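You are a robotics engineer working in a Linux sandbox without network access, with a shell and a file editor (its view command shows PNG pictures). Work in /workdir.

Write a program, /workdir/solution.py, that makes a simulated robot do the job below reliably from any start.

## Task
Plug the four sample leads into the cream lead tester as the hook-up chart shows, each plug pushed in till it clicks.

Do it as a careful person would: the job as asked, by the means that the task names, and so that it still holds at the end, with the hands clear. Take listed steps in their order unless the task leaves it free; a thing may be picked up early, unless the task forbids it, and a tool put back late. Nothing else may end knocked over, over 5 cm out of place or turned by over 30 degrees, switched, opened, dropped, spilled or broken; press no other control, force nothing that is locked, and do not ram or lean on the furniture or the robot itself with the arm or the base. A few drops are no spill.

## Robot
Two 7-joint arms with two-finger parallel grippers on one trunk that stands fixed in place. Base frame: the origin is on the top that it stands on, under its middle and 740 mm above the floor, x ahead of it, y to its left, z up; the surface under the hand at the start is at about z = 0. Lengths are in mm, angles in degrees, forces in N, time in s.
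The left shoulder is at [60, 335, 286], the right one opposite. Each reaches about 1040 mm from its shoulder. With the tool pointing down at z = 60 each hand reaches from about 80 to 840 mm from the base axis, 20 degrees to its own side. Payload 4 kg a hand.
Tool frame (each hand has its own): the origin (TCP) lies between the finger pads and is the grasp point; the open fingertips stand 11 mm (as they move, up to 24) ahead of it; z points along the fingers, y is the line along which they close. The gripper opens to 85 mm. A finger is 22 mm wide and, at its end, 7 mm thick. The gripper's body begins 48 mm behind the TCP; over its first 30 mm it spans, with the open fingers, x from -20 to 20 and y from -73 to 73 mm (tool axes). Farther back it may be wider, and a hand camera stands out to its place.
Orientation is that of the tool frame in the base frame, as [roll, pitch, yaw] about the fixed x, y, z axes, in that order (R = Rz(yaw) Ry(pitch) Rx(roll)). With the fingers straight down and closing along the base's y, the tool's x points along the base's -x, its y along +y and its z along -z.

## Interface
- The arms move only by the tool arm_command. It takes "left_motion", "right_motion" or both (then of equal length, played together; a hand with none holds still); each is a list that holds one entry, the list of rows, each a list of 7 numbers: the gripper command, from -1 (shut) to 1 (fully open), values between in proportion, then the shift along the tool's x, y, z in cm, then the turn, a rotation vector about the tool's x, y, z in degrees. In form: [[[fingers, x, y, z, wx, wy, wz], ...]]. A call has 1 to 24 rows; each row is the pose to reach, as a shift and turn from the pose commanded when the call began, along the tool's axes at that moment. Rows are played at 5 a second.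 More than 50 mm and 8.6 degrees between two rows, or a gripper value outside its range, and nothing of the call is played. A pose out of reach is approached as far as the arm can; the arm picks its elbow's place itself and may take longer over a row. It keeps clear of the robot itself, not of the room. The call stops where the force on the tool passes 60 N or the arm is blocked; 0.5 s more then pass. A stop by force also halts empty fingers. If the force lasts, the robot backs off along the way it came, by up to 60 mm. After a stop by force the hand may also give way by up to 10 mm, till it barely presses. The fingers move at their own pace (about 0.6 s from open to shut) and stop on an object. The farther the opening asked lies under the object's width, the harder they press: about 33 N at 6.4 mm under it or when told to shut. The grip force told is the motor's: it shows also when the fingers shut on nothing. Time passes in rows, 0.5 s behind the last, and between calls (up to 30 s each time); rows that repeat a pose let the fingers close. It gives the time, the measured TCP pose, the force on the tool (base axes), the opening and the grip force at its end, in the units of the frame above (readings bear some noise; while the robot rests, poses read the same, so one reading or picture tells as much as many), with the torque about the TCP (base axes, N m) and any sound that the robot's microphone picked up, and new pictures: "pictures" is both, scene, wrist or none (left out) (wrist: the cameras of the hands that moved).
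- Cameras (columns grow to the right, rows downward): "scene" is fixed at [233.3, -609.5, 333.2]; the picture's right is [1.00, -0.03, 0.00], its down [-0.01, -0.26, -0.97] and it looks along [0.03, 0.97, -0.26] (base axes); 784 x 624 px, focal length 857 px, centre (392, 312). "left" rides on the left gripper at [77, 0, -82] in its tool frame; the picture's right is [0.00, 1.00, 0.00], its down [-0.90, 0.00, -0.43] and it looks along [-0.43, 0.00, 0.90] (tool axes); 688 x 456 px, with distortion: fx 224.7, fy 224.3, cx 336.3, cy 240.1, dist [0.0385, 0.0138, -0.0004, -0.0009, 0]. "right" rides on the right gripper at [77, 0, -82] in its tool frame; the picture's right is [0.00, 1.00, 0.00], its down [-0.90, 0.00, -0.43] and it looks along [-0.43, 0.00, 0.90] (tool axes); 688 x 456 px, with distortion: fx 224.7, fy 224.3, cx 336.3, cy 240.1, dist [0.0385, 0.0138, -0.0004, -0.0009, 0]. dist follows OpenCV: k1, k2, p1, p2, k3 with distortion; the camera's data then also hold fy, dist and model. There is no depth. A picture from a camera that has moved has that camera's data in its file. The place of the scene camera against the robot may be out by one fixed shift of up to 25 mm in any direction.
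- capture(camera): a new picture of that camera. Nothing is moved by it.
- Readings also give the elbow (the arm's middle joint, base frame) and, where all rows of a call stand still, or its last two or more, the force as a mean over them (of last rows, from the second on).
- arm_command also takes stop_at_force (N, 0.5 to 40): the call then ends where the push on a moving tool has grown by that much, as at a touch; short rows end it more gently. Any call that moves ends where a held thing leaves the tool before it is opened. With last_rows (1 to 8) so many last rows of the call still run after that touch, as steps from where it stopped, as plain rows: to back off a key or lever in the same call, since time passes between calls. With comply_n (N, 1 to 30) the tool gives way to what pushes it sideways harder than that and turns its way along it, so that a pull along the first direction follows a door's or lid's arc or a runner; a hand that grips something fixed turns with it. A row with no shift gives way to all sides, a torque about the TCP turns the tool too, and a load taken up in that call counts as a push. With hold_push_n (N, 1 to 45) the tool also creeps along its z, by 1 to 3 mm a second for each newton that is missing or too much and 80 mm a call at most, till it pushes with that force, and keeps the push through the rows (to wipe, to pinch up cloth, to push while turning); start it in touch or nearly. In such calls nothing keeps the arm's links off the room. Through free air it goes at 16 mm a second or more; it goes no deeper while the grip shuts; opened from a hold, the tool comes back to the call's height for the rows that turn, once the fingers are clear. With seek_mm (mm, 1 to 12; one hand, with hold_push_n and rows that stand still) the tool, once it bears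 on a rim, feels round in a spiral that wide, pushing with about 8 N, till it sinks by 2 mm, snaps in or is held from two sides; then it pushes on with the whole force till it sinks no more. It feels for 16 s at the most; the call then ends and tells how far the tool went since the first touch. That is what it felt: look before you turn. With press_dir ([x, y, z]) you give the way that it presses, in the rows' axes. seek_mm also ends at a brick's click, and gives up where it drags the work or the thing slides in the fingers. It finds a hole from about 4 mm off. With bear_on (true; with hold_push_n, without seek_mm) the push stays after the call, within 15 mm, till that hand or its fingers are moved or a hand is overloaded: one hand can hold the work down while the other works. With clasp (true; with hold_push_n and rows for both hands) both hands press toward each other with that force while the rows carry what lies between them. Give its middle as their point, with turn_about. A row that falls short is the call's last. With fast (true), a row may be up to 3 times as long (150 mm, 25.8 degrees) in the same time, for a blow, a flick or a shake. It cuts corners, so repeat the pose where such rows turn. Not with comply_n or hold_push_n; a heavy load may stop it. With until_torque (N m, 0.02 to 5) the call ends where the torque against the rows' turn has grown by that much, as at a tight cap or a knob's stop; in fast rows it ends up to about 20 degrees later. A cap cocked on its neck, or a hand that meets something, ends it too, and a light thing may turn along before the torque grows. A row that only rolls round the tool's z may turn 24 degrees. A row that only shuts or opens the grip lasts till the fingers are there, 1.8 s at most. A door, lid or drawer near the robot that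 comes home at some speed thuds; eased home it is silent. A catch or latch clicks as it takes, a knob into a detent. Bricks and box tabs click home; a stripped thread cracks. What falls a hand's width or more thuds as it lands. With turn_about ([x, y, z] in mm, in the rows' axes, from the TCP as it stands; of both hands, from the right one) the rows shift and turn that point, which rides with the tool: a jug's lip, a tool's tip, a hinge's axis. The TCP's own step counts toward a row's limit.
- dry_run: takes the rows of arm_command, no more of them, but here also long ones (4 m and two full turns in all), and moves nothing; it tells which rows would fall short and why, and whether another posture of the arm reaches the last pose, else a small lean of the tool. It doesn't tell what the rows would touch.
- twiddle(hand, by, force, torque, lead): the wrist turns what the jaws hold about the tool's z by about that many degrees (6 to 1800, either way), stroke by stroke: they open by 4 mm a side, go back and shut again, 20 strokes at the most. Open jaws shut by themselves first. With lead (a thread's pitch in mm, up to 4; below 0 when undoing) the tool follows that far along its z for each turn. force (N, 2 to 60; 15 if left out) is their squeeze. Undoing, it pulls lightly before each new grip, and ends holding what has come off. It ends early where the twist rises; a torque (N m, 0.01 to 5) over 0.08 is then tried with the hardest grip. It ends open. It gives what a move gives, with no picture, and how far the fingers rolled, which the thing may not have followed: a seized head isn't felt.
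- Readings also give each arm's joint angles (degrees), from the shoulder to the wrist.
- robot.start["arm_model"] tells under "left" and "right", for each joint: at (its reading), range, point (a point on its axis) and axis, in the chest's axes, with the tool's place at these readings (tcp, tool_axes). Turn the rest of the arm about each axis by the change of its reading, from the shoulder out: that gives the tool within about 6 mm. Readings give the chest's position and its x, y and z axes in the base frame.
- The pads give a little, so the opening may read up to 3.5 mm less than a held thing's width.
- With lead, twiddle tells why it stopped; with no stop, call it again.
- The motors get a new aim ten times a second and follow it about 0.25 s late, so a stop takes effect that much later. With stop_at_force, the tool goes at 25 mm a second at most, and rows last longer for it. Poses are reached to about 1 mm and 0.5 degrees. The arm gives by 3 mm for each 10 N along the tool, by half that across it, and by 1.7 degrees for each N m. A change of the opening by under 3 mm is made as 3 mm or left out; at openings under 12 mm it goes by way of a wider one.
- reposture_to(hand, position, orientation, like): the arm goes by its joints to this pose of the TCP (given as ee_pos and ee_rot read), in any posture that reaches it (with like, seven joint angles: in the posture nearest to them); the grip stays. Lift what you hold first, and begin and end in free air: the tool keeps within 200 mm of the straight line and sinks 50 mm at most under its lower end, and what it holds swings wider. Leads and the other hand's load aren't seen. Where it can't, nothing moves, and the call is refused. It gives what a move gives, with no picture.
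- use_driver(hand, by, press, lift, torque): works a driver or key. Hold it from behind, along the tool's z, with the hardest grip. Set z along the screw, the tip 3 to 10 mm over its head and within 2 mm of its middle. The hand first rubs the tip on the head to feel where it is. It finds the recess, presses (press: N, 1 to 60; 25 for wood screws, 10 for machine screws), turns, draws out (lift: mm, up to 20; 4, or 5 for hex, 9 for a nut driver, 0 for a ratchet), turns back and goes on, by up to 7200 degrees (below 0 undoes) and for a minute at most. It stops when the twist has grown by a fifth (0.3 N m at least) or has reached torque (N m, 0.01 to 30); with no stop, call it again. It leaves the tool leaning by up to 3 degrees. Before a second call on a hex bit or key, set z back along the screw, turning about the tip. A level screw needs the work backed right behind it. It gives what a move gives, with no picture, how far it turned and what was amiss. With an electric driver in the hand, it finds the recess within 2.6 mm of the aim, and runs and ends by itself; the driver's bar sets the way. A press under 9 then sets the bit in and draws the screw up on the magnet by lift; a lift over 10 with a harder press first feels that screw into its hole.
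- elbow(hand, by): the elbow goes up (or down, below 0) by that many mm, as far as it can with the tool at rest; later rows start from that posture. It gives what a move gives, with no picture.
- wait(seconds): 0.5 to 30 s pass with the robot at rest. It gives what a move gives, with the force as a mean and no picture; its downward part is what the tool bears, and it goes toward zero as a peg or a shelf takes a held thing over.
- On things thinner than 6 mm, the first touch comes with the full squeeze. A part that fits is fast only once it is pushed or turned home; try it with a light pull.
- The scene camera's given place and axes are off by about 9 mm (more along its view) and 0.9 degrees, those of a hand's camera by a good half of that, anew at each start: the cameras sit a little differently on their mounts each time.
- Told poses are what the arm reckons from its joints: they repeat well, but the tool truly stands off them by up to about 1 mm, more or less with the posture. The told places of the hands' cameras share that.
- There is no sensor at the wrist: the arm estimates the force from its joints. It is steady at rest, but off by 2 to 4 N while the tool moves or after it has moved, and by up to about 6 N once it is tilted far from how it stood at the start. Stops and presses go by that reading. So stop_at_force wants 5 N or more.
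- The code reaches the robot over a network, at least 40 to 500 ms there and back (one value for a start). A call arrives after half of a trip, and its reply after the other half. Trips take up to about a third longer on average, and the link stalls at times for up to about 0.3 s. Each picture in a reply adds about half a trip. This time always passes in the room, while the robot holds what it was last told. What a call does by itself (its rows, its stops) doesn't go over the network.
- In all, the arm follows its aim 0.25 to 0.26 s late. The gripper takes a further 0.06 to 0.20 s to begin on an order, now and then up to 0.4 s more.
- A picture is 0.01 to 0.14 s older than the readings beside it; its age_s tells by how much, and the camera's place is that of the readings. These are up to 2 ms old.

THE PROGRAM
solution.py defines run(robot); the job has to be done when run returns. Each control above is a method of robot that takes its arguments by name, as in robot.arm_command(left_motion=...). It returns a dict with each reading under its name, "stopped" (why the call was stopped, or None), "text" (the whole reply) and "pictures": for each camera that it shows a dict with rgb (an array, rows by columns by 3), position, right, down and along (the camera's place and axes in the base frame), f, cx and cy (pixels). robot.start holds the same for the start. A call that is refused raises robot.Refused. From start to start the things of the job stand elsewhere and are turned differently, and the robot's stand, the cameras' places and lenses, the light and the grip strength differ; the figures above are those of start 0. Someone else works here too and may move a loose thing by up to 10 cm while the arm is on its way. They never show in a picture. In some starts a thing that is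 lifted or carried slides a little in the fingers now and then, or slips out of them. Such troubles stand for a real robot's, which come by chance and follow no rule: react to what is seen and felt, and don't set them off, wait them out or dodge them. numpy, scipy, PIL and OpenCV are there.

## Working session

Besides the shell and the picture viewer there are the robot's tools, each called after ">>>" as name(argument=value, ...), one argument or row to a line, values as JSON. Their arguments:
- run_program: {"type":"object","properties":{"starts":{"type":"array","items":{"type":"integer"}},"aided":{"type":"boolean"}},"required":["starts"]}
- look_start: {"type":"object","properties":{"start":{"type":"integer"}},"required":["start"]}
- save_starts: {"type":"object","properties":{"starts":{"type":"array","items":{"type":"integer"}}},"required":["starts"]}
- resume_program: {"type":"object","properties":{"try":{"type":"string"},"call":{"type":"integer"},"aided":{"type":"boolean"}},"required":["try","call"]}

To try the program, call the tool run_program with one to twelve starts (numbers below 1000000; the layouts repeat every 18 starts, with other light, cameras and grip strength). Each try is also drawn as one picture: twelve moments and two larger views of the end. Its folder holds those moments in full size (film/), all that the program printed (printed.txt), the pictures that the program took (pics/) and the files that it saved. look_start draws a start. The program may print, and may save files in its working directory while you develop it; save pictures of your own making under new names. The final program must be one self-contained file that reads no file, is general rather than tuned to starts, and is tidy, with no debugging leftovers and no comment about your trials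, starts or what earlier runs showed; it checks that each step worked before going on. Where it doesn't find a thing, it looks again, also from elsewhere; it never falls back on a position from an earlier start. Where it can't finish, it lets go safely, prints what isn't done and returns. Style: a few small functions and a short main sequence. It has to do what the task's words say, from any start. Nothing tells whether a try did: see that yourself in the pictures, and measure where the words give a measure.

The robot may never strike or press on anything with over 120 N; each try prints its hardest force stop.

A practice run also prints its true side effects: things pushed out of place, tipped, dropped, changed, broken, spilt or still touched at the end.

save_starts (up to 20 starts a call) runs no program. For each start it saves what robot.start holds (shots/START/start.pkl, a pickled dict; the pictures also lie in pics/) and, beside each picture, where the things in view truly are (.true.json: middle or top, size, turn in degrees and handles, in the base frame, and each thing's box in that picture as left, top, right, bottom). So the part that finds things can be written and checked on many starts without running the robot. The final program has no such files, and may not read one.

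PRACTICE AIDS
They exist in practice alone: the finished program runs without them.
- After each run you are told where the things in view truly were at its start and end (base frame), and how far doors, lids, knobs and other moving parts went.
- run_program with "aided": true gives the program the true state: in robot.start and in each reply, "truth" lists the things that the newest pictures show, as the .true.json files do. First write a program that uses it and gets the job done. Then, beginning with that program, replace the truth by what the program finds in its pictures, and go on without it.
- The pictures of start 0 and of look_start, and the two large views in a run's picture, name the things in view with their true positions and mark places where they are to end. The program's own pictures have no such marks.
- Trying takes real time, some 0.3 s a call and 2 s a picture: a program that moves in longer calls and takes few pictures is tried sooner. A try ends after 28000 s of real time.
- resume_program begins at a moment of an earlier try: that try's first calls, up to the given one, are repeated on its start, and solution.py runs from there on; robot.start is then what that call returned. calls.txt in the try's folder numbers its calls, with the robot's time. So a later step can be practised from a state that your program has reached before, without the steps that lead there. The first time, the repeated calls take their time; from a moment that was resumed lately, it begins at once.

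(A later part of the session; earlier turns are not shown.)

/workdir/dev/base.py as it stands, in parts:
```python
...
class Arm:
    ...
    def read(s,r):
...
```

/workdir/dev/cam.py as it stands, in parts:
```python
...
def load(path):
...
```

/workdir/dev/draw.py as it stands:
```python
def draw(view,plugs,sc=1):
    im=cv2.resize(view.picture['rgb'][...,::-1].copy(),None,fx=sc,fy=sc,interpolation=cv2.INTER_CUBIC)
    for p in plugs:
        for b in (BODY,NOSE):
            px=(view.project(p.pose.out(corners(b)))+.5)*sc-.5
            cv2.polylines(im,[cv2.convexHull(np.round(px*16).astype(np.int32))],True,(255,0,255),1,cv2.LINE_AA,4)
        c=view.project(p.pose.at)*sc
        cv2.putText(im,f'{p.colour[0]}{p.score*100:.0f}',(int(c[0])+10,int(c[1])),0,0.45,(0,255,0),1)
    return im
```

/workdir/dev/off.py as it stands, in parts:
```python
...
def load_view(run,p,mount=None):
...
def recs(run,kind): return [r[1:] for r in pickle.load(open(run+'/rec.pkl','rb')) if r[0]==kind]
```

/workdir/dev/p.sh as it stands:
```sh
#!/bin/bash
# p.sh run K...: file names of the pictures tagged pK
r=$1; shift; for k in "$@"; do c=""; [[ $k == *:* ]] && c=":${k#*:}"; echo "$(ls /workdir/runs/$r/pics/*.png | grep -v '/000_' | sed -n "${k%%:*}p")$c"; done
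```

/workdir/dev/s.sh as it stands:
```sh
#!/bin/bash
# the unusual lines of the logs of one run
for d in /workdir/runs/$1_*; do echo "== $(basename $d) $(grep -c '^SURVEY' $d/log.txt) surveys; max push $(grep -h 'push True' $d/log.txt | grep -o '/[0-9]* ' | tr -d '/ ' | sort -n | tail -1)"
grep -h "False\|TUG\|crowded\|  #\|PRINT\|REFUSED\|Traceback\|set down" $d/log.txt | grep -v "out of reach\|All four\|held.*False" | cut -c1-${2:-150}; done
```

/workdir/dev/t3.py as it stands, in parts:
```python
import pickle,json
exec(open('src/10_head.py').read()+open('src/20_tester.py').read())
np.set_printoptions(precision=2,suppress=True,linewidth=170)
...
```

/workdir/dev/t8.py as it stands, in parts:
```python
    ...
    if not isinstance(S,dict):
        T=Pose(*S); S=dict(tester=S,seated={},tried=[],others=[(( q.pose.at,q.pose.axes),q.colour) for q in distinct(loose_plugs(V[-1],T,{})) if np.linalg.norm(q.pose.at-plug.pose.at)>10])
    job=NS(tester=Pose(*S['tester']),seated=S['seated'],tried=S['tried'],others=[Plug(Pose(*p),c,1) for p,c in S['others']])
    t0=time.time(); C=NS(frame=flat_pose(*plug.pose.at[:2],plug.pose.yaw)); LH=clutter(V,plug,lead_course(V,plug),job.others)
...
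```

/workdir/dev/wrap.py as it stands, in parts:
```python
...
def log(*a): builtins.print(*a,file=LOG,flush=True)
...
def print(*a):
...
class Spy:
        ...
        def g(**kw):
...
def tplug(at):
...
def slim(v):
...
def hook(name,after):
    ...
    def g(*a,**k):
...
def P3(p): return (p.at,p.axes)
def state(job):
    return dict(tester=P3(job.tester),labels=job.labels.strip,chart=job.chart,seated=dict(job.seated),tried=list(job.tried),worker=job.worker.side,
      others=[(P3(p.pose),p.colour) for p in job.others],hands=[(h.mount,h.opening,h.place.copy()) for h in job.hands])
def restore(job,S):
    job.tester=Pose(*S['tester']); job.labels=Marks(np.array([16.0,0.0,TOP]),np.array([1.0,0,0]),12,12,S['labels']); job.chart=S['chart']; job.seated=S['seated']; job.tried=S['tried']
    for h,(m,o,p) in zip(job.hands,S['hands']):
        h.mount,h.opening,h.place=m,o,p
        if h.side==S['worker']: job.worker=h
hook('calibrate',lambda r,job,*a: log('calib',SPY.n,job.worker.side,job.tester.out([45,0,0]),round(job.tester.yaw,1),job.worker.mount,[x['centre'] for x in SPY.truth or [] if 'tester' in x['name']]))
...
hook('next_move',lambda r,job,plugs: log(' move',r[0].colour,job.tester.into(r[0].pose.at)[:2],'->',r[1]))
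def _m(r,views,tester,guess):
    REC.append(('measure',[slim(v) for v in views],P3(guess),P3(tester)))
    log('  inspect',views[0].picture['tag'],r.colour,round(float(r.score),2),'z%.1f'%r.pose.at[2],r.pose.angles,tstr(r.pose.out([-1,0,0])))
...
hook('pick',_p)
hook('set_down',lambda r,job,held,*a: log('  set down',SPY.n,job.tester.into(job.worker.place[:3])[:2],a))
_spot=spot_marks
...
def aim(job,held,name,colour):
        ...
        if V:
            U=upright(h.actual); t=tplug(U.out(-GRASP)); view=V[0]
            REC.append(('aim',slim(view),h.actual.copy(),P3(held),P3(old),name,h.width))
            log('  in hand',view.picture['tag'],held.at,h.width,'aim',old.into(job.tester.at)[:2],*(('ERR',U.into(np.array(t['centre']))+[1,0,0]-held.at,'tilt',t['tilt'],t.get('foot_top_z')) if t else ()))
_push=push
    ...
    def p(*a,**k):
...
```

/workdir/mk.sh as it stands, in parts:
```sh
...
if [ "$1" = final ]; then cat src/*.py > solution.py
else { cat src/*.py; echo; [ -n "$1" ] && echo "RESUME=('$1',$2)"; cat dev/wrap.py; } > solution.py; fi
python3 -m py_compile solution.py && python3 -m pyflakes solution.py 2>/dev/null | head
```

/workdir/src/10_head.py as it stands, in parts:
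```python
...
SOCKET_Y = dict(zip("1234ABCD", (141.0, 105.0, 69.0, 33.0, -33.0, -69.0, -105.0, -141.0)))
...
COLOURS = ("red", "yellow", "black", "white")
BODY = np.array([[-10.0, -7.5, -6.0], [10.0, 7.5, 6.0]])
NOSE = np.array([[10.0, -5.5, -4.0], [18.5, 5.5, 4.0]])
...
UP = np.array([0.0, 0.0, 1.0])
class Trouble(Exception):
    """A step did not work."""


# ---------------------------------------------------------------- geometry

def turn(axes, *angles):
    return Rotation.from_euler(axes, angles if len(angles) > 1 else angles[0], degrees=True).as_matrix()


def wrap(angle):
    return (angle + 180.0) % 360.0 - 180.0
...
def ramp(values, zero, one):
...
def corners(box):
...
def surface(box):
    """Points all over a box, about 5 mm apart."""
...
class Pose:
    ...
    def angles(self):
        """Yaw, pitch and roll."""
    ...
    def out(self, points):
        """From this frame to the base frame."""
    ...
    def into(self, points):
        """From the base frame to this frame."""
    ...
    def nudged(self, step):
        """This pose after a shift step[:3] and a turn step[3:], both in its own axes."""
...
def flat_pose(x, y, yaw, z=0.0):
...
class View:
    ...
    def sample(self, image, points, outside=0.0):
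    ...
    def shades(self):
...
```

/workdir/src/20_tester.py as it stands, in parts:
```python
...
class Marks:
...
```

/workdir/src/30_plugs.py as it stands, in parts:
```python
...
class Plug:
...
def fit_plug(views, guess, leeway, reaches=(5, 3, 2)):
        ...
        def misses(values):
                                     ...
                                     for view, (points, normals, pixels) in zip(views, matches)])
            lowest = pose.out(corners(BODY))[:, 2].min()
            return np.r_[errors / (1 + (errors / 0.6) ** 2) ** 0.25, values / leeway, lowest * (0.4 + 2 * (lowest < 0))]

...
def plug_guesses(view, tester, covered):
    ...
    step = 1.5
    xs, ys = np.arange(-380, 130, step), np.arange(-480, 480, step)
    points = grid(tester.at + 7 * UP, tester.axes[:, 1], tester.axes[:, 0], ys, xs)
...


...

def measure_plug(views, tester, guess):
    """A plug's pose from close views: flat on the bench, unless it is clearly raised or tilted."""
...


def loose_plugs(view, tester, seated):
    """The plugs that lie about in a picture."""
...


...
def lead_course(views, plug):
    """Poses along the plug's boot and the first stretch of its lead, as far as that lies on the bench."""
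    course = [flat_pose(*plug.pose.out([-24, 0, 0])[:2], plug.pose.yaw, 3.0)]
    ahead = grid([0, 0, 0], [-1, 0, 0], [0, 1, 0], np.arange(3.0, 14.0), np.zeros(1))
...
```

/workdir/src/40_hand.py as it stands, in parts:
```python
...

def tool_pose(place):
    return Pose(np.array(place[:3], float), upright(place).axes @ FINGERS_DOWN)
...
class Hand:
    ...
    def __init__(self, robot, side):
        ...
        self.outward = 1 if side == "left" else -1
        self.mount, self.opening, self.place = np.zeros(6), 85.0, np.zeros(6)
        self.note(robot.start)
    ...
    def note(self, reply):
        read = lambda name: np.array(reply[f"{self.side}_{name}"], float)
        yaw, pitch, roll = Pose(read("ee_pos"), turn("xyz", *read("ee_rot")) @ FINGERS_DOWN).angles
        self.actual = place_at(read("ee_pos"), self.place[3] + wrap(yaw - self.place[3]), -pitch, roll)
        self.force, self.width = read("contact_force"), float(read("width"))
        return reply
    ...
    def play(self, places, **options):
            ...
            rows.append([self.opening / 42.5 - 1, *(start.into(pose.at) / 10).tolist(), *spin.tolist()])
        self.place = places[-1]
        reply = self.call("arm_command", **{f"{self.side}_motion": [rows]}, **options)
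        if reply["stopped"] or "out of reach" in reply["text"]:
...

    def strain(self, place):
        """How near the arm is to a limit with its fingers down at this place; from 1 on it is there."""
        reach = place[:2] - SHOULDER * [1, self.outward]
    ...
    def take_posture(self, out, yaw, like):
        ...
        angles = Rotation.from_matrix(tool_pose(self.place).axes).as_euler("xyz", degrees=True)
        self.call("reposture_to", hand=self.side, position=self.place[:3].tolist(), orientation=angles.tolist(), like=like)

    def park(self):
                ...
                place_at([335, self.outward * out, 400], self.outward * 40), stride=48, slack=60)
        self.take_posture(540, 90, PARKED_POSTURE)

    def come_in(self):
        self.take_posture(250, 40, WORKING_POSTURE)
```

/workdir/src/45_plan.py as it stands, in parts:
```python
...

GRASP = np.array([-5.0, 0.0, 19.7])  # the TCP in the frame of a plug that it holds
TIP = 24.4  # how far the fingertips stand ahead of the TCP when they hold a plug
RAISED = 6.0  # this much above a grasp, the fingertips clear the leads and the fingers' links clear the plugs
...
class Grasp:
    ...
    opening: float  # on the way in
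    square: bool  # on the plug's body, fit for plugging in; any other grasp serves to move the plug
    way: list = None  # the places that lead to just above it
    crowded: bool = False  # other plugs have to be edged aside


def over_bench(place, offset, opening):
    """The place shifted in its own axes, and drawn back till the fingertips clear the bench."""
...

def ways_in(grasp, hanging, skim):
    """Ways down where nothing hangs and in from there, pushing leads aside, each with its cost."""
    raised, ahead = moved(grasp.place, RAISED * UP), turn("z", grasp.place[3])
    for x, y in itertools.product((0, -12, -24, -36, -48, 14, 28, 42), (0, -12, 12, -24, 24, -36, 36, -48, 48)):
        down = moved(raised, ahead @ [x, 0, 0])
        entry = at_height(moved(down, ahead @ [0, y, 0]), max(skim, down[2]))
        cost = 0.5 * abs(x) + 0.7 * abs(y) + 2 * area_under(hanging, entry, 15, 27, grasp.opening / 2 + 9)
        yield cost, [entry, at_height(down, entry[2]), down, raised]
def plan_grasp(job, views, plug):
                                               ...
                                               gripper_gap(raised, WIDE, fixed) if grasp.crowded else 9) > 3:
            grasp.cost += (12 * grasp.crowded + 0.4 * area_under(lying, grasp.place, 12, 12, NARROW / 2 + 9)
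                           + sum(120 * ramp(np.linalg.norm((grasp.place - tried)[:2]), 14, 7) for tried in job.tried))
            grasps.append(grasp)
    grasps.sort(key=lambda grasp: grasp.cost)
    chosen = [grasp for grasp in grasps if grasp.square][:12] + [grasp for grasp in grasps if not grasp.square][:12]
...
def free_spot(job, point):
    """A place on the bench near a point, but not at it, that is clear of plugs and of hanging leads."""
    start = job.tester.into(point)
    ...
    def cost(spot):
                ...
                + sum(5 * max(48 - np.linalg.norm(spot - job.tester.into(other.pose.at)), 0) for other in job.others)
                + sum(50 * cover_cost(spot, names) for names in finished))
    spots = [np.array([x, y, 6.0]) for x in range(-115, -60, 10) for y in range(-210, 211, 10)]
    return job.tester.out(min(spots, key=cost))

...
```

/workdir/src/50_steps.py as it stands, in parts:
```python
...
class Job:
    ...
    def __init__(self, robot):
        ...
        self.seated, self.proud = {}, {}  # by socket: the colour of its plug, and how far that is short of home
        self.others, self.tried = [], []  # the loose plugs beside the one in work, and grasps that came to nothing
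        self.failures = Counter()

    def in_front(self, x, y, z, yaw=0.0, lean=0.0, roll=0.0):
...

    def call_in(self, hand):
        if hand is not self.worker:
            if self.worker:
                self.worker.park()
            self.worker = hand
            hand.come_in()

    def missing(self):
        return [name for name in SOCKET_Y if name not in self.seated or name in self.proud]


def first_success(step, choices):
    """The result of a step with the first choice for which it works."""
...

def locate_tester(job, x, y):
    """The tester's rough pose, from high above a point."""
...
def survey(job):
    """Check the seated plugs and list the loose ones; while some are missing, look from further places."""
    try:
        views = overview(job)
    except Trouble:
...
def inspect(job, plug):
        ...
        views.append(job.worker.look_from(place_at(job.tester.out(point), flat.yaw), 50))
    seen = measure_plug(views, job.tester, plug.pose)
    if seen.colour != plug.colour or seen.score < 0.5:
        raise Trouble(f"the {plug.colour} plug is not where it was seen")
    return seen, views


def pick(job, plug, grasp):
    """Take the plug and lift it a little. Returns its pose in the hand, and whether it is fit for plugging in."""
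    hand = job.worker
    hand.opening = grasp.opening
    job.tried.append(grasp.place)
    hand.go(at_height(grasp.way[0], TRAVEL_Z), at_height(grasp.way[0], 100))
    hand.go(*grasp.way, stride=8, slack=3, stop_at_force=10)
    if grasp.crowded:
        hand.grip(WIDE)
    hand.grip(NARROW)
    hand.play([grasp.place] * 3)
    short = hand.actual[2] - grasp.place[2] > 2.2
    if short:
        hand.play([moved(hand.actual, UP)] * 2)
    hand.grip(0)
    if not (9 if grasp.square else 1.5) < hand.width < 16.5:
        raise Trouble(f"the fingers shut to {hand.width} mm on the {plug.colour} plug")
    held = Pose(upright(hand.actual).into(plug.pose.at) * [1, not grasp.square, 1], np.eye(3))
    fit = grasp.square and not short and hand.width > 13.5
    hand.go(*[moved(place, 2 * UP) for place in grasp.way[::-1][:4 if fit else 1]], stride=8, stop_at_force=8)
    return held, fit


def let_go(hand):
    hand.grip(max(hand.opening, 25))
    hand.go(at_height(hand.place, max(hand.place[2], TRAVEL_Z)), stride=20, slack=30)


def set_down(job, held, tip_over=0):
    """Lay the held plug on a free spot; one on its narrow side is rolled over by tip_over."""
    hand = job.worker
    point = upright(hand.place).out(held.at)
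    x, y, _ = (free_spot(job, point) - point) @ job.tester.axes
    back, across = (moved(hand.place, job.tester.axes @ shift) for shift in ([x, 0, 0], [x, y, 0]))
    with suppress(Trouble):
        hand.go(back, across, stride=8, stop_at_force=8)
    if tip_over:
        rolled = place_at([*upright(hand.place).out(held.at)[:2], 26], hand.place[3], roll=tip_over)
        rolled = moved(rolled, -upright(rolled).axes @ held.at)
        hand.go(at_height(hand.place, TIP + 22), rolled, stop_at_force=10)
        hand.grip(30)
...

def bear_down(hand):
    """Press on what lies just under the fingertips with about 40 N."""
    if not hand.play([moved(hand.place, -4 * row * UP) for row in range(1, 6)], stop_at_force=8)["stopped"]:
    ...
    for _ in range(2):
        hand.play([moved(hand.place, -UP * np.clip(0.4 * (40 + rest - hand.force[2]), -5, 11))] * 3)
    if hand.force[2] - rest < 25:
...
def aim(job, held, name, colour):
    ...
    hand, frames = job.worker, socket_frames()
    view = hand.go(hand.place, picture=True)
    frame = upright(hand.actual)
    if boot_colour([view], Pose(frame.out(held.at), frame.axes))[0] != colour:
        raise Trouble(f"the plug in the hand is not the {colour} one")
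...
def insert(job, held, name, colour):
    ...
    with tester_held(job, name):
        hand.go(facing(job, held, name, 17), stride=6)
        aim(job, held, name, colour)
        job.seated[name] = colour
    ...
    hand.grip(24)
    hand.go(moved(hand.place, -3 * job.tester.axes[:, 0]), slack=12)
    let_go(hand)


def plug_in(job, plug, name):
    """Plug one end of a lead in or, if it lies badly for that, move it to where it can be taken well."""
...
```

```bash
cd /workdir && cat dev/off.py dev/t15.py; python3 dev/m.py v/a.png 6 2.6 $(dev/p.sh 015_start23 21:286,200,386,380 33:286,200,386,380 39:286,200,386,380) $(dev/p.sh 015_start25 37:286,200,386,380 70:286,200,386,380) $(dev/p.sh 015_start24 78:286,200,386,380)
```

```text
import pickle,glob,time,json,sys
exec(''.join(open(f).read() for f in sorted(glob.glob('/workdir/src/[1-9]*.py'))+['/workdir/dev/draw.py']))
np.set_printoptions(precision=1,suppress=True,linewidth=170)
def pic(path):
    d=json.load(open(path+'.json')); d['rgb']=cv2.imread(path+'.png')[...,::-1].copy(); return d
def eul(p): return Rotation.from_matrix(p.axes).as_euler('ZYX',degrees=True)
_idx={}
def load_view(run,p,mount=None):
    if run not in _idx:
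        _idx[run]=[(f[:-5],json.load(open(f))) for f in sorted(glob.glob(f'{run}/pics/*.json')) if 'true' not in f]
        _idx[run]=[(f,d) for f,d in _idx[run] if 'position' in d]
    c=[f for f,d in _idx[run] if np.allclose(d['position'],p['position'],atol=1e-6) and np.allclose(d['right'],p['right'],atol=1e-9) and d.get('age_s')==p.get('age_s')]
    q=dict(p); q['rgb']=cv2.imread(c[0]+'.png')[...,::-1].copy(); q['file']=c[0]
    return View(q,p['mount'] if mount is None else mount)
def recs(run,kind): return [r[1:] for r in pickle.load(open(run+'/rec.pkl','rb')) if r[0]==kind]
exec(open('/workdir/dev/off.py').read())
ims=[]
for run in sys.argv[1:]:
    for p,act,held,te,name,w in recs(run,'aim'):
        v=load_view(run,p); U=upright(act); P=Pose(U.out(held[0]),U.axes); T=Pose(*te)
        im=v.picture['rgb'][200:350,270:400,::-1]; im=cv2.resize(im,None,fx=2,fy=2,interpolation=cv2.INTER_CUBIC)
        cv2.putText(im,run[-1]+' '+name,(3,14),0,.5,(0,0,255)); ims.append(im)
        M=socket_frames(); print(run[-1],name,boot_colour([v],P),''.join(spot_marks(v,T,M)),round(float(best_match(M.seen(v,T,13,SOCKET_Y[name],M.reach),M.of(name))[0]),2))
n=6
while len(ims)%n: ims.append(ims[0]*0)
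cv2.imwrite('v/a.png',np.vstack([np.hstack(ims[r:r+n]) for r in range(0,len(ims),n)]))
```

View /workdir/v/a.png

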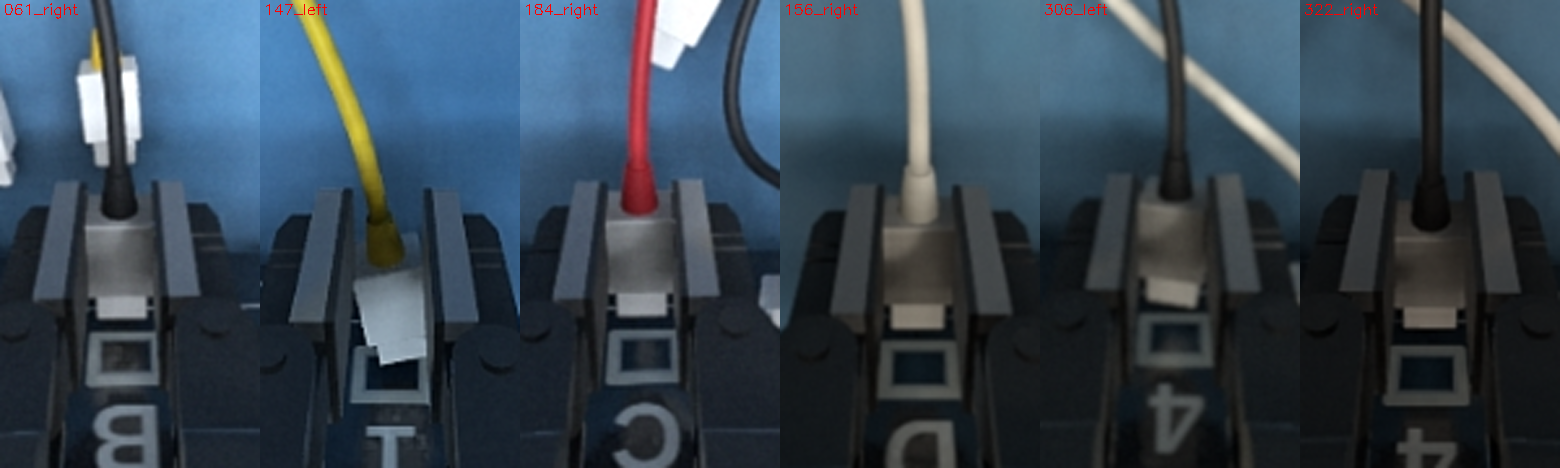

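```bash
cd /workdir && grep -v "out of reach" runs/015_start27/log.txt | grep -B6 -A2 "push True 206" | cut -c1-200; for d in runs/01[45]*; do echo $d $(grep -h 'push True' $d/log.txt | sed 's/ | .*//' | awk '{m=0; for(i=4;i<=NF;i++){split($i,a,"/"); if(a[2]+0>m)m=a[2]+0}; printf "%s:%s ", m, a[1]}'); done; python3 - <<'E'
import json,glob,numpy as np
f=sorted(glob.glob('/workdir/shots/0/**/*scene*.true.json',recursive=True))[0]
d=json.load(open(f)); d=d['things'] if isinstance(d,dict) else d
for t in d:
    if 'lead' not in t['name'] or 'tester' in t['name']: print(t['name'],t.get('centre'),t.get('size'),t.get('foot_top_z'))
E
```

```text
SURVEY 170 p45 502s [418.6 -36.9] -0.7 14AB  w(-7,-196,-17) w(-18,-239,-17) r(-135,137,2) r(-128,111,3)
 move red [-128.4  111.1] -> C
  inspect p46 red 0.97 z6.0 [ 3.3 -0.  -0. ] TRUE red [ 0.8 -1.5 -0. ] yaw 4 tilt 90 [0.0, 12.0]
  grasp 4 r SQ  cost 42 [-5.  -6.8 22.6] [ 3.3  0.  12. ] 27 entry [-12.  -0.]
  in hand p49 [  3.3   0.  -23.9] 16.0 aim [ 0.6 -0.3] ERR [ 0.7 -1.6  0.6] tilt 90 [37.0, 52.0]
  push False 196 -0.5/3 -0.1/11 0.5/19 | yz [ 0.4 -0.1] F [2.  4.6] helper [-7.4, 10.8, 34.0]
  push True 206 -1.0/3 -0.8/11 2.3/13 2.3/20 6.0/22 10.4/23 15.2/21 | yz [-1.4 -1.4] F [-0.6 -2.3] helper [-4.0, 8.9, 33.0]
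SURVEY 213 p51 611s [421.6 -38.6] 0.4 14ABC  w(-14,-194,-17) w(-25,-237,-18) r(-133,74,69)
 move red [-133.1   73.7] -> 2
runs/014_start19
runs/014_start20 13:8.9 12:9.1 19:9.0 19:8.6 17:9.0 20:9.9 13:9.3 13:9.4
runs/014_start21 18:8.9 18:7.8 18:8.8 10:9.4 18:9.3 18:8.7 17:8.4 19:8.5
runs/014_start22 10:9.1 12:9.1 19:9.6 22:9.0 12:9.0 17:9.5 11:8.7 13:8.7
runs/015_start23 18:8.7 15:7.7 11:8.9 18:8.6
runs/015_start24 7:7.7 16:8.3 19:8.7 11:8.8 21:7.9 15:6.1 13:8.4 12:8.5
runs/015_start25 18:9.1 16:8.5 17:9.3 12:7.2 16:8.6 17:8.6 15:8.6
runs/015_start26 11:8.4 12:9.9 20:8.7 18:9.1 16:9.4 26:11.9 19:9.4 23:9.2
runs/015_start27 22:9.2 18:8.0 12:8.8 12:8.8 23:15.2 25:9.6 16:9.5 16:8.9
runs/015_start37 17:9.0 16:9.1 19:8.9 16:9.5 13:8.6 27:16.3 16:9.9 11:8.3
cream lead tester [413.0, 48.0, 40.0] [330.0, 90.0, 80.0] [0.0, 80.0]
brown wire reel [570.0, 454.0, 25.0] [66.0, 66.0, 50.0] [0.0, 50.0]
green terminal block [333.0, -235.0, 20.0] [23.0, 15.0, 24.0] [8.0, 32.0]
orange wire reel [582.0, 532.0, 25.0] [66.0, 66.0, 50.0] [0.0, 50.0]
```

```bash
cd /workdir && rm -rf src_old && cp -r src src_old && python3 - <<'E'
import re
def sub(f,a,b):
    s=open(f).read(); assert s.count(a)==1,(f,a,s.count(a)); open(f,'w').write(s.replace(a,b))
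def cut(f,a,b,new):
    s=open(f).read(); i=s.index(a); j=s.index(b,i) if b else len(s); open(f,'w').write(s[:i]+new+s[j:])
P='src/30_plugs.py'
sub(P,"lowest = pose.out(corners(BODY))[:, 2].min()","lowest = min(pose.out(corners(BODY))[:, 2].min(), 4)")
cut(P,"def measure_plug","def loose_plugs",'''def raised_guess(views, guess, colour):
    """The pose near a guess, up to the sockets' height, at which all pictures show a plug's body and boot."""
    steps = np.arange(-27.0, 28.0, 3)
    shifts = np.stack(np.meshgrid(steps, steps, np.arange(0.0, 40.0, 3)), -1).reshape(-1, 1, 3)
    share = lambda shade, points: np.min([view.sample(view.shades[shade], guess.out(shifts + points)).mean(1)
                                          for view in views], 0)
    scores = share("white", surface(BODY)) + 0.5 * share(colour, np.outer(np.arange(-24, -13, 2), [1, 0, 0]))
    return Pose(guess.out(shifts[scores.argmax(), 0]), guess.axes)


def measure_plug(views, tester, rough):
    """A plug's pose from close views: flat on the bench, unless it is clearly raised or tilted."""
    guess, leeway = flat_pose(*rough.pose.at[:2], rough.pose.yaw, 6.0), np.array([9, 9, 4, 30, 10, 20])
    plug = settle_plug(views, tester, guess, leeway)
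    if plug.score < 0.75:
        raised = settle_plug(views, tester, raised_guess(views, guess, rough.colour), leeway)
        plug = raised if raised.score > plug.score and raised.colour == rough.colour else plug
    yaw, pitch, roll = plug.pose.angles
    if plug.pose.at[2] < 9.5 and -5 < pitch < 7 and abs(roll) < 14:
        flat = flat_pose(*plug.pose.at[:2], yaw, 6.0)
        plug.pose = fit_plug(views, flat, np.array([3, 3, 0.01, 0.01, 0.01, 5]), reaches=(2,))
    else:
        plug.pose.at[2] -= 1.2  # its lower edges are lost in its own shadow
    return plug


''')
sub(P,"np.arange(-380, 130, step), np.arange(-480, 480, step)","np.arange(-340, 130, step), np.arange(-420, 420, step)")
sub(P,'''    """Poses along the plug's boot and the first stretch of its lead, as far as that lies on the bench."""
    course = [flat_pose(*plug.pose.out([-24, 0, 0])[:2], plug.pose.yaw, 3.0)]''','''    """Poses along the plug's boot and the first stretch of its lead, as far as that runs level."""
    x, y, z = plug.pose.out([-24, 0, 0])
    course = [flat_pose(x, y, plug.pose.yaw, 3.0 if z < 11 else z - 1)]''')

H='src/40_hand.py'
sub(H,'''def tool_pose(place):''','''def place_of(frame):
    """The place whose upright frame this is."""
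    yaw, pitch, roll = frame.angles
    return place_at(frame.at, yaw, -pitch, roll)


def tool_pose(place):''')
sub(H,'''        yaw, pitch, roll = Pose(read("ee_pos"), turn("xyz", *read("ee_rot")) @ FINGERS_DOWN).angles
        self.actual = place_at(read("ee_pos"), self.place[3] + wrap(yaw - self.place[3]), -pitch, roll)
''','''        self.actual = place_of(Pose(read("ee_pos"), turn("xyz", *read("ee_rot")) @ FINGERS_DOWN))
        self.actual[3] = self.place[3] + wrap(self.actual[3] - self.place[3])
''')
sub(H,"self.mount, self.opening, self.place = np.zeros(6), 85.0, np.zeros(6)","self.mount, self.opening, self.place, self.parked = np.zeros(6), 85.0, np.zeros(6), False")
sub(H,'''        self.place = places[-1]
        reply''','''        self.place, self.parked = places[-1], False
        reply''')
cut(H,"    def strain(",'    def strain(self, place):\n        """How','''    def let_go(self):
        """Open the fingers and rise clear, straightening up on the way if the arm cannot rise as it is."""
        risen = at_height(self.place, max(self.place[2], TRAVEL_Z))
        with suppress(Trouble):
            self.grip(max(self.opening, 25))
            first_success(partial(self.go, stride=20, slack=30), [[risen], [place_at(risen[:3], risen[3])]])

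''')
sub(H,'''        self.take_posture(540, 90, PARKED_POSTURE)
''','''        self.take_posture(540, 90, PARKED_POSTURE)
        self.parked = True
''')
sub(H,'''        self.take_posture(250, 40, WORKING_POSTURE)
''','''        self.take_posture(250, 40, WORKING_POSTURE)
        self.parked = False
''')
sub(H,'''        self.call("reposture_to", hand=self.side, position=self.place[:3].tolist(), orientation=angles.tolist(), like=like)''',
'''        self.call("reposture_to", hand=self.side, position=self.place[:3].tolist(), orientation=angles.tolist(),
                  like=like)''')
sub('src/10_head.py','''    """A step did not work."""
''','''    """A step did not work."""


def first_success(step, choices):
    """The result of a step with the first choice of arguments for which it works."""
    for choice in choices[:-1]:
        with suppress(Trouble):
            return step(*choice)
    return step(*choices[-1])
''')

L='src/45_plan.py'
sub(L,'''GRASP = np.array([-5.0, 0.0, 19.7])  # the TCP in the frame of a plug that it holds
''','')
sub(L,'''    square: bool  # on the plug's body, fit for plugging in; any other grasp serves to move the plug
''','''    square: bool  # on the plug's body, fit for plugging in; any other grasp serves to move the plug
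    lean: float = 0.0  # against the plug, to keep the gripper off the tester
''')
cut(L,"def over_bench","def ways_in",'''def body_grasp(pose, lean=0.0, ahead=0.0, aside=0.0):
    """The place from which the fingers hold a plug's body, their front corners 4 mm behind its front."""
    corner = pose.nudged([6 + ahead, aside, 22 * np.sin(np.radians(lean)) - 4.7, 0, -lean, 0])
    frame = corner.nudged([-11, 0, TIP, 0, 0, 0])
    tips = frame.out(corners([[-11, -NARROW / 2 - 7, -TIP], [11, NARROW / 2 + 7, 0]]))
    return moved(place_of(frame), UP * max(1.2 - tips[:, 2].min(), 0))


def possible_grasps(plug, course):
    """Where the fingers could shut on a plug or on its lead, with a cost for being off the best place."""
    yaw, pitch, roll = plug.pose.angles
    roll = wrap(2 * roll) / 2
    roll = roll if abs(roll) < 62 else roll - 90 * np.sign(roll)
    level = Pose(plug.pose.at, turn("ZYX", yaw, pitch, np.clip(roll, -25, 25)))
    stances = (0, 27), (-2, 27), (2, 27), (0, 22)
    for lean, ahead, (aside, opening) in itertools.product((0, 15, 30), (0, -3, 3), stances):
        cost = (1.2 - ahead / 8) * lean + 3 * (abs(ahead) + abs(aside)) + 2 * (27 - opening)
        yield Grasp(cost, body_grasp(level, lean, ahead, aside), opening, True, lean)
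    for (index, pose), askew in itertools.product(enumerate(course), (0, -28, 28)):
        place = place_at(pose.at + (TIP - 2.3) * UP, pose.yaw + askew)
        yield Grasp(90 + 6 * index + 0.5 * abs(askew), place, NARROW, False)


''')
sub(L,"area_under(hanging, entry, 15, 27, grasp.opening / 2 + 9)","area_under(hanging, entry, 15 + grasp.lean / 2, 27, half_width)")
sub(L,'''    raised, ahead = moved(grasp.place, RAISED * UP), turn("z", grasp.place[3])
''','''    raised, ahead, half_width = moved(grasp.place, RAISED * UP), turn("z", grasp.place[3]), grasp.opening / 2 + 9
''')
sub(L,'''            grasp.cost += (12 * grasp.crowded + 0.4 * area_under(lying, grasp.place, 12, 12, NARROW / 2 + 9)
                           + sum(120 * ramp(np.linalg.norm((grasp.place - tried)[:2]), 14, 7) for tried in job.tried))
''','''            grasp.cost += (12 * grasp.crowded + 0.4 * area_under(lying, grasp.place, 12, 12, NARROW / 2 + 9)
                           + sum(120 * ramp(np.linalg.norm((grasp.place - tried.place)[:2]), 14, 7)
                                 for tried in job.tried if tried.square == grasp.square))
''')
sub(L,'''                + sum(50 * cover_cost(spot, names) for names in finished))
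    spots = [np.array([x, y, 6.0]) for x in range(-115, -60, 10) for y in range(-210, 211, 10)]
    return job.tester.out(min(spots, key=cost))''','''                + sum(2 * max(40 - np.linalg.norm(spot - used), 0) for used in job.spots)
                + sum(100 * cover_cost(spot, names) for names in finished))
    job.spots.append(min((np.array([x, y, 6.0]) for x in range(-135, -60, 10) for y in range(-210, 211, 10)), key=cost))
    return job.tester.out(job.spots[-1])''')
sub(L,'''"""A place on the bench near a point, but not at it, that is clear of plugs and of hanging leads."""''','''"""A new place on the bench near a point, but not at it, that is clear of plugs and of hanging leads."""''')

S='src/50_steps.py'
cut(S,"def first_success","def locate_tester","")
sub(S,'''        self.others, self.tried = [], []  # the loose plugs beside the one in work, and grasps that came to nothing
        self.failures = Counter()
''','''        self.others = []  # the loose plugs beside the one in work
        self.tried, self.spots = [], []  # the grasps and the places for setting down that were used since the last click
        self.failures, self.keep_hand = Counter(), True
''')
cut(S,"    def call_in","    def missing",'''    def call_in(self, hand):
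        """Make a hand the working one, with the other out of its way."""
        for other in self.hands:
            if other is not hand and not other.parked:
                other.park()
        if hand.parked:
            hand.come_in()
        self.worker = hand

''')
sub(S,'''    """Check the seated plugs and list the loose ones; while some are missing, look from further places."""
''','''    """Check the seated plugs and list the loose ones; while some are missing, look from further places."""
    job.call_in(job.worker)
''')
sub(S,'''    seen = measure_plug(views, job.tester, plug.pose)
    if seen.colour != plug.colour or seen.score < 0.5:
        raise Trouble(f"the {plug.colour} plug is not where it was seen")
    return seen, views
''','''    seen = measure_plug(views, job.tester, plug)
    colours = [boot_colour([view], seen.pose)[0] for view in views]
    if plug.colour not in colours or seen.score + plug.score < 1.2:
        raise Trouble(f"the {plug.colour} plug is not where it was seen")
    return Plug(seen.pose, plug.colour, seen.score), views
''')
cut(S,"def pick(","def bear_down",'''def pick(job, plug, grasp):
    """Take the plug and lift it a little. Returns its pose in the hand, and whether it is fit for plugging in."""
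    hand = job.worker
    hand.opening = grasp.opening
    job.tried.append(grasp)
    hand.go(at_height(grasp.way[0], TRAVEL_Z), at_height(grasp.way[0], 100))
    hand.go(*grasp.way, stride=8, slack=3, stop_at_force=10)
    if grasp.crowded:
        hand.grip(WIDE)
    hand.grip(NARROW)
    hand.play([grasp.place] * 3)
    short = hand.actual[2] - grasp.place[2] > 2.2
    if short:
        hand.play([moved(hand.actual, UP)] * 2)
    hand.grip(0)
    if not (9 if grasp.square else 1.5) < hand.width < 19.5:
        raise Trouble(f"the fingers shut to {hand.width} mm on the {plug.colour} plug")
    held = Pose(upright(hand.actual).into(plug.pose.at) * [1, not grasp.square, 1], turn("y", grasp.lean))
    fit = grasp.square and not short and 13.5 < hand.width < 15.5
    hand.go(*[moved(place, 2 * UP) for place in grasp.way[::-1][:4 if fit else 1]], stride=8, stop_at_force=8)
    return held, fit


def shift_to_free_spot(job, held):
    """Carry the held plug over a free spot, as far as its lead lets it go."""
    hand = job.worker
    point = upright(hand.place).out(held.at)
    x, y, _ = (free_spot(job, point) - point) @ job.tester.axes
    with suppress(Trouble):
        hand.go(*(moved(hand.place, job.tester.axes @ [x, aside, 0]) for aside in (0, y)), stride=8, stop_at_force=8)


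def set_down(job, held):
    hand = job.worker
    shift_to_free_spot(job, held)
    with suppress(Trouble):
        hand.go(moved(hand.place, UP * min(8 - upright(hand.place).out(held.at)[2], 0)), stride=8, stop_at_force=7)
    hand.let_go()


def tip_over(job, held):
    """Roll a plug that was taken lying on its narrow side, so that it falls flat."""
    hand = job.worker
    shift_to_free_spot(job, held)
    over = place_at([*upright(hand.place).out(held.at)[:2], 26], job.tester.yaw)
    lifted, rolled = (moved(place, -upright(place).axes @ held.at)
                      for place in (over, over - [0, 0, 0, 0, 0, 55 * hand.outward]))
    hand.go(at_height(hand.place, lifted[2]), lifted, rolled, stop_at_force=20)
    hand.grip(30)
    hand.go(moved(hand.place, 30 * upright(hand.place).axes[:, 2]))
    hand.let_go()


def facing(job, held, name, gap):
    """The tool's place that has the held plug's nose straight before a socket, gap short of the face."""
    plug = seat(job.tester, name, gap + np.ptp(NOSE[:, 0]))
    axes = plug.axes @ held.axes.T
    return place_of(Pose(plug.at - axes @ held.at, axes))


''')
sub(S,'with about 40 N."""','with about 47 N."""')
sub(S,"np.clip(0.4 * (40 + rest - hand.force[2]), -5, 11)","np.clip(0.4 * (47 + rest - hand.force[2]), -5, 12)")
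sub(S,'''    view = hand.go(hand.place, picture=True)
    frame = upright(hand.actual)
    if boot_colour([view], Pose(frame.out(held.at), frame.axes))[0] != colour:''','''    view = hand.go(moved(facing(job, held, name, 17), -0.3 * hand.place[4] * UP), stride=6, picture=True)
    frame = upright(hand.actual)
    if boot_colour([view], Pose(frame.out(held.at), frame.axes @ held.axes))[0] != colour:''')
sub(S,'''        hand.go(facing(job, held, name, 17), stride=6)
        aim(''','''        aim(''')
sub(S,'''    hand.go(moved(hand.place, -3 * job.tester.axes[:, 0]), slack=12)
    let_go(hand)
''','''    hand.go(moved(hand.place, -3 * job.tester.axes[:, 0]), slack=12)
    hand.let_go()
    job.tried, job.spots, job.keep_hand = [], [], True
''')
cut(S,"def plug_in",None,'''def choose_hand(job, plug, name):
    """A hand that reaches the plug well: the same as before, or the other after a round without a click."""
    x, y, _ = job.tester.into(plug.pose.at)
    places = [place_at(job.tester.out([before, y, 0]), plug.pose.yaw) for before in (x, -110 if x > -50 else x)]
    return min(job.hands, key=lambda hand: max(0.5, *map(hand.strain, places))
               - 0.1 * ((hand is job.worker) == job.keep_hand) - 0.001 * hand.outward * SOCKET_Y[name] * job.keep_hand)


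def plug_in(job, plug, name):
    """Plug one end of a lead in or, if it lies badly for that, move it to where it can be taken well."""
    hand = choose_hand(job, plug, name)
    job.call_in(hand)
    job.keep_hand = False
    plug, views = inspect(job, plug)
    grasp = plan_grasp(job, views, plug)
    held, fit = pick(job, plug, grasp)
    if not fit:
        return (tip_over if grasp.square and hand.width < 13.5 else set_down)(job, held)
    try:
        hand.go(*carry_path(job, hand.place, facing(job, held, name, 17), plug.colour), stride=8, stop_at_force=8)
        insert(job, held, name, plug.colour)
    except Trouble:
        if hand.opening == 0 and hand.width > 9:
            set_down(job, held)
        raise


def press_home(job, name):
    """Take a plug that stands out of its socket, and plug it in anew."""
    hand, pose = job.worker, seat(job.tester, name, job.proud[name])
    place = body_grasp(pose)
    hand.opening = 22
    hand.go(at_height(place, TRAVEL_Z))
    hand.go(place, stride=8, slack=3, stop_at_force=10)
    hand.grip(0)
    insert(job, Pose(upright(place).into(pose.at), np.eye(3)), name, job.seated[name])


def work(job):
    """Look and plug in, one plug at a time, till a look shows all eight at home."""
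    for _ in range(40):
        colour = None
        try:
            plugs = survey(job)
            if not job.missing() or job.failures.total() >= 16:
                return
            if job.proud:
                press_home(job, min(job.proud))
            else:
                plug, name = next_move(job, plugs)
                colour, job.others = plug.colour, [other for other in plugs if other is not plug]
                plug_in(job, plug, name)
        except Trouble as trouble:
            print(trouble)
            job.failures[colour] += 1
            job.worker.let_go()


def run(robot):
    job = Job(robot)
    try:
        prepare(job)
        work(job)
    except Trouble as trouble:
        print(trouble)
    for hand in job.hands:
        if not hand.parked:
            with suppress(Trouble):
                hand.let_go()
                hand.park()
    missing = job.missing()
    print(f"Not done: no plug is home in socket {', '.join(missing)}." if missing else "All four leads are plugged in.")
''')

W='dev/wrap.py'
sub(W,"def _m(r,views,tester,guess):\n    REC.append(('measure',[slim(v) for v in views],P3(guess),P3(tester)))","def _m(r,views,tester,guess):\n    REC.append(('measure',[slim(v) for v in views],P3(guess.pose),P3(tester),guess.colour))")
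sub(W,"tplug(U.out(-GRASP))","tplug(U.out(held.at))")
sub(W,"tried=list(job.tried),","tried=[(g.place,g.square) for g in job.tried],")
sub(W,"job.tried=S['tried']","job.tried=[Grasp(0,t[0],27,t[1]) for t in S['tried'] if len(t)==2]")
sub(W,"        h.mount,h.opening,h.place=m,o,p\n","        h.mount,h.opening,h.place,h.parked=m,o,p,h.side!=S['worker']\n")
sub(W,"hook('set_down',","hook('tip_over',lambda r,job,held,*a: log('  tip over',SPY.n,job.tester.into(job.worker.place[:3])[:2],a))\nhook('set_down',")
sub(W,"U.into(np.array(t['centre']))+[1,0,0]-held.at","(U.into(np.array(t['centre']))-held.at)@held.axes+[1,0,0]")
sub('dev/t8.py',"tried=S['tried'],","tried=[],")
sub('dev/s.sh','set down"','set down\\|tip over"')
E
./mk.sh && cat > dev/t18.py <<'E'
exec(open('/workdir/dev/off.py').read())
for run in sys.argv[1:]:
  run,_,sel=run.partition(':')
  for i,r in enumerate(recs(run,'measure')):
    if sel and str(i) not in sel.split(','): continue
    V=[load_view(run,p) for p in r[0]]; g=Pose(*r[1]); T=Pose(*r[2])
    tr=min([x for x in r[0][-1]['truth'] if 'plug' in x['name']],key=lambda x:np.linalg.norm(np.array(x['centre'])-g.at))
    col=[c for c in COLOURS if c in tr['name']][0]
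    t0=time.time(); p=measure_plug(V,T,Plug(g,col,1))
    e=np.array(tr['centre'])-p.pose.out([-1,0,0])
    if sel or p.score<.8 or abs(e).max()>2.5: print(run[-7:],i,col,p.colour,round(float(p.score),2),p.pose.angles,'z',round(p.pose.at[2],1),'err',e,round(wrap(tr['yaw']+90)),tr['tilt'],tr['foot_top_z'],round(time.time()-t0,1))
E
python3 dev/t18.py runs/015_start25:7,9,10,12 runs/015_start37 runs/015_start24 runs/015_start23; python3 dev/t8.py runs/015_start37:3,4,5,6,14,16 runs/015_start24:3,6 runs/015_start25:5,6
```

```text
start25 7 black black 0.87 [ 30.5  -6.8 -12.8] z 23.1 err [-0.6  1.   1. ] 28 97 [14.0, 35.0] 0.5
start25 9 red red 0.99 [47.6  0.   0. ] z 6.0 err [-0.5  0.7 -0. ] 47 90 [0.0, 12.0] 0.2
start25 10 black red 0.14 [37.8 -0.   0. ] z 6.0 err [-6.1 -7.8 18. ] 28 98 [13.0, 34.0] 0.4
start25 12 black red 0.16 [39.5 -0.   0. ] z 6.0 err [-5.9 -7.3 18. ] 28 98 [13.0, 34.0] 0.4
start37 8 black yellow 0.63 [53.2  0.  -0. ] z 6.0 err [ 0.2 -0.   1. ] 53 87 [0.0, 14.0] 0.5
start37 9 black black 0.67 [48.5 15.8 93.3] z 8.9 err [-1.2 -3.5 -2.2] 53 87 [0.0, 14.0] 0.4
start37 10 red red 0.79 [55.3 -0.  -0. ] z 6.0 err [-0.8  1.4 -0. ] 53 90 [0.0, 12.0] 0.2
start37 11 red red 0.73 [40.7  0.   0. ] z 6.0 err [  4.5 -18.3  -0. ] 54 90 [0.0, 12.0] 0.4
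start37 12 red red 0.7 [55.8  0.   0. ] z 6.0 err [ 0.1  0.1 -0. ] 55 90 [0.0, 12.0] 0.5
start37 13 red red 0.74 [56.9  0.   0. ] z 6.0 err [-0.3  0.1 -0. ] 57 90 [0.0, 12.0] 0.5
start24 6 black black 0.49 [53. -0. -0.] z 6.0 err [-0.4 -0.6 -0. ] 53 90 [0.0, 12.0] 0.5
start24 7 black black 0.51 [53.  0. -0.] z 6.0 err [-0.4 -0.7 -0. ] 53 90 [0.0, 12.0] 0.5
3 black SQ False 42 [-27.7  30.    0. ] 0.4; 4 black SQ False 18 [ 9.1 15.  -0. ] 0.4; 5 black SQ False 34 [17.6 30.  -0. ] 0.4; 6 black SQ False 39 [15.9 15.   0. ] 0.3; 14 white SQ False 18 [ 8.8 15.   0. ] 0.3; 16 black TUG False 102 [44.8  0.   0. ] 0.3; 3 black SQ False 34 [16.4 30.  -0. ] 0.3; 6 black TUG False 140 [17.  0.  0.] 0.2; 5 black TUG False 114 [39.8  0.   0. ] 0.3; 6 black SQ False 24 [52. 15.  0.] 0.3; 
```

View /workdir/v/a.png

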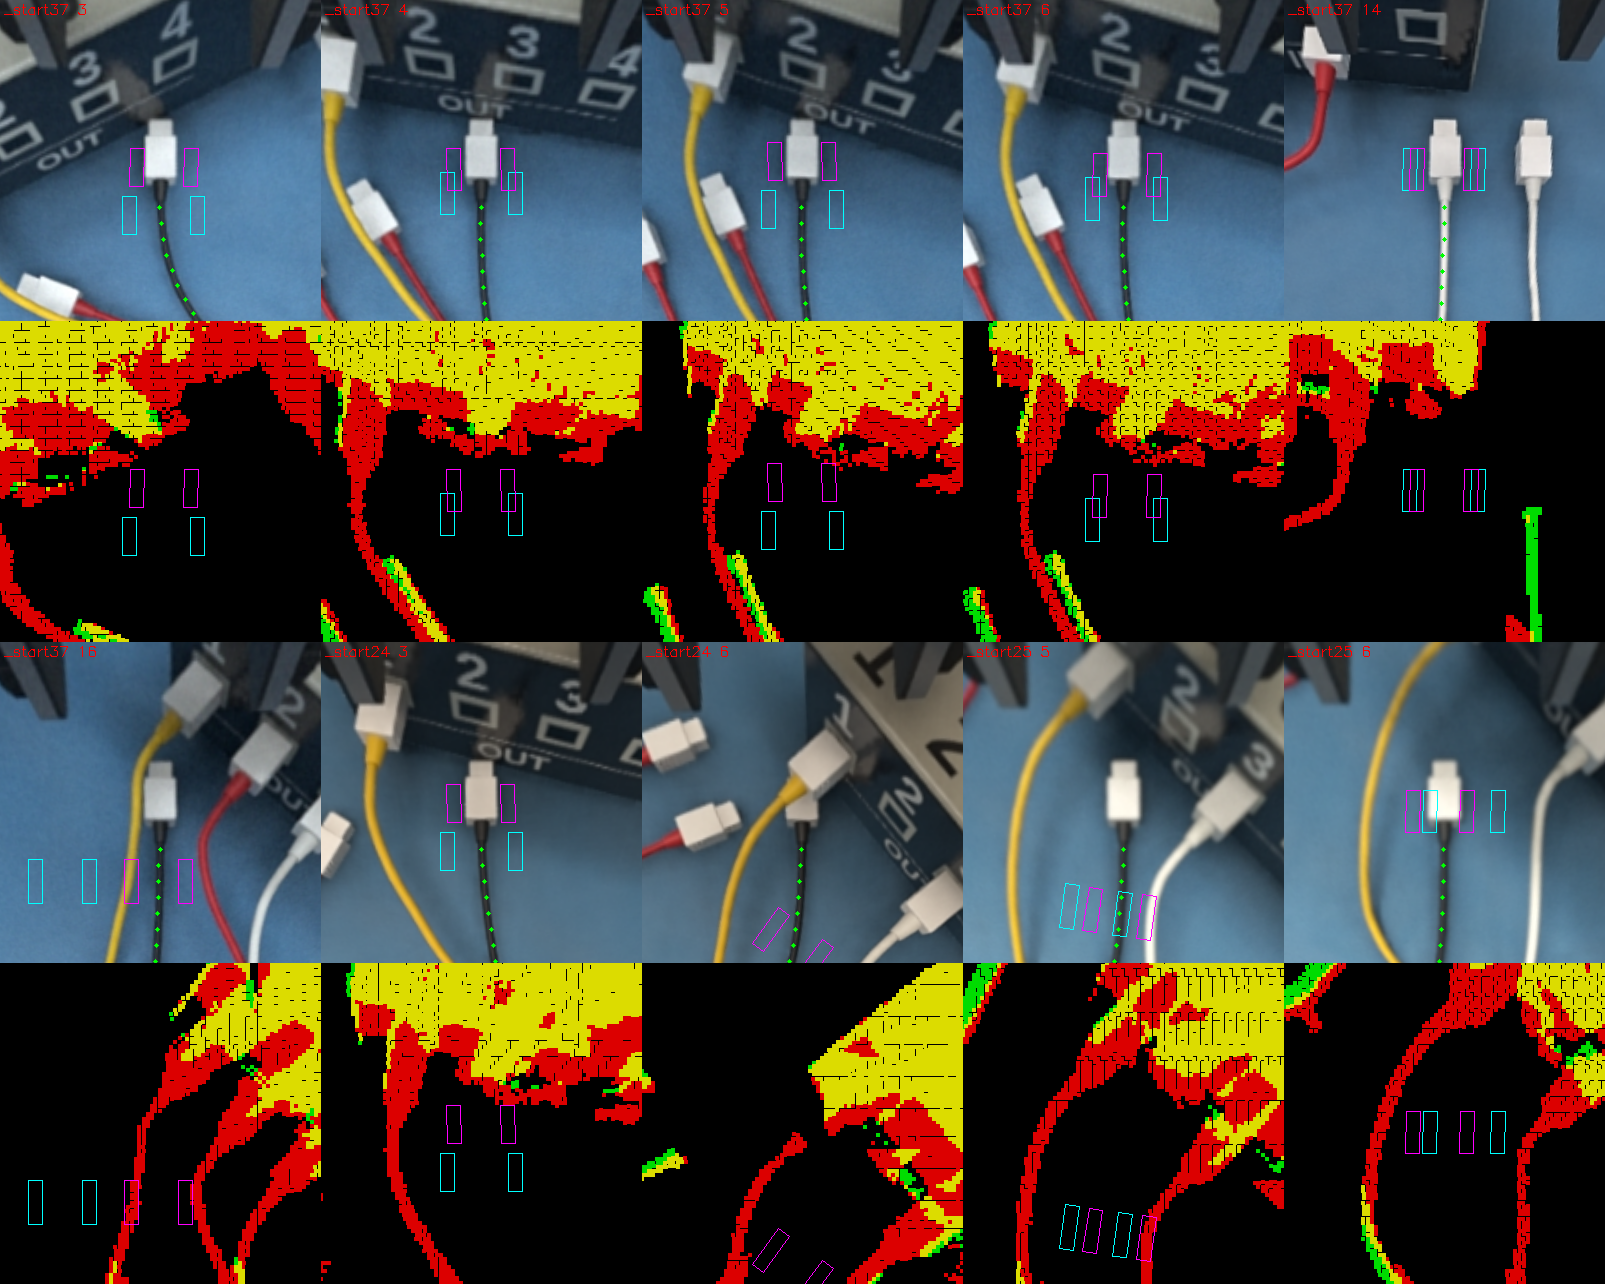

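```bash
cd /workdir && python3 - <<'E'
s=open('src/30_plugs.py').read()
s=s.replace("plug = raised if raised.score > plug.score and raised.colour == rough.colour else plug","plug = raised if raised.score > plug.score + 0.2 else plug")
open('src/30_plugs.py','w').write(s)
E
python3 dev/t18.py runs/015_start25:7,10,11,12,13 runs/015_start37; python3 dev/m.py v/a.png 3 1.6 $(dev/p.sh 015_start25 90:150,40,550,300 91:150,40,550,300 92:150,40,550,300)  $(dev/p.sh 015_start37 67:150,40,550,300 68:150,40,550,300 69:150,40,550,300)
```

```text
start25 7 black black 0.87 [ 30.5  -6.8 -12.8] z 23.1 err [-0.6  1.   1. ] 28 97 [14.0, 35.0] 0.5
start25 10 black white 0.76 [-148.5    2.9   12.9] z 22.2 err [-1.7  0.5  1.8] 28 98 [13.0, 34.0] 0.4
start25 11 black white 0.77 [-148.     2.1   12.1] z 22.6 err [-1.8  0.5  1.3] 28 98 [13.0, 34.0] 0.4
start25 12 black white 0.8 [-145.     6.2   12.9] z 22.7 err [-2.2  0.3  1.2] 28 98 [13.0, 34.0] 0.4
start25 13 black white 0.79 [-146.4    2.3   13.2] z 22.8 err [-1.9  0.5  1.2] 28 98 [13.0, 34.0] 0.4
start37 8 black yellow 0.63 [53.2  0.  -0. ] z 6.0 err [ 0.2 -0.   1. ] 53 87 [0.0, 14.0] 0.4
start37 9 black yellow 0.63 [53.  0. -0.] z 6.0 err [-0.1 -0.2  1. ] 53 87 [0.0, 14.0] 0.4
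start37 10 red red 0.79 [55.3 -0.  -0. ] z 6.0 err [-0.8  1.4 -0. ] 53 90 [0.0, 12.0] 0.2
start37 11 red red 0.59 [55.  0. -0.] z 6.0 err [ 0.1  0.5 -0. ] 54 90 [0.0, 12.0] 0.4
start37 12 red red 0.69 [55.8  0.   0. ] z 6.0 err [ 0.1  0.1 -0. ] 55 90 [0.0, 12.0] 0.4
start37 13 red red 0.74 [56.9  0.   0. ] z 6.0 err [-0.3  0.1 -0. ] 57 90 [0.0, 12.0] 0.4
```

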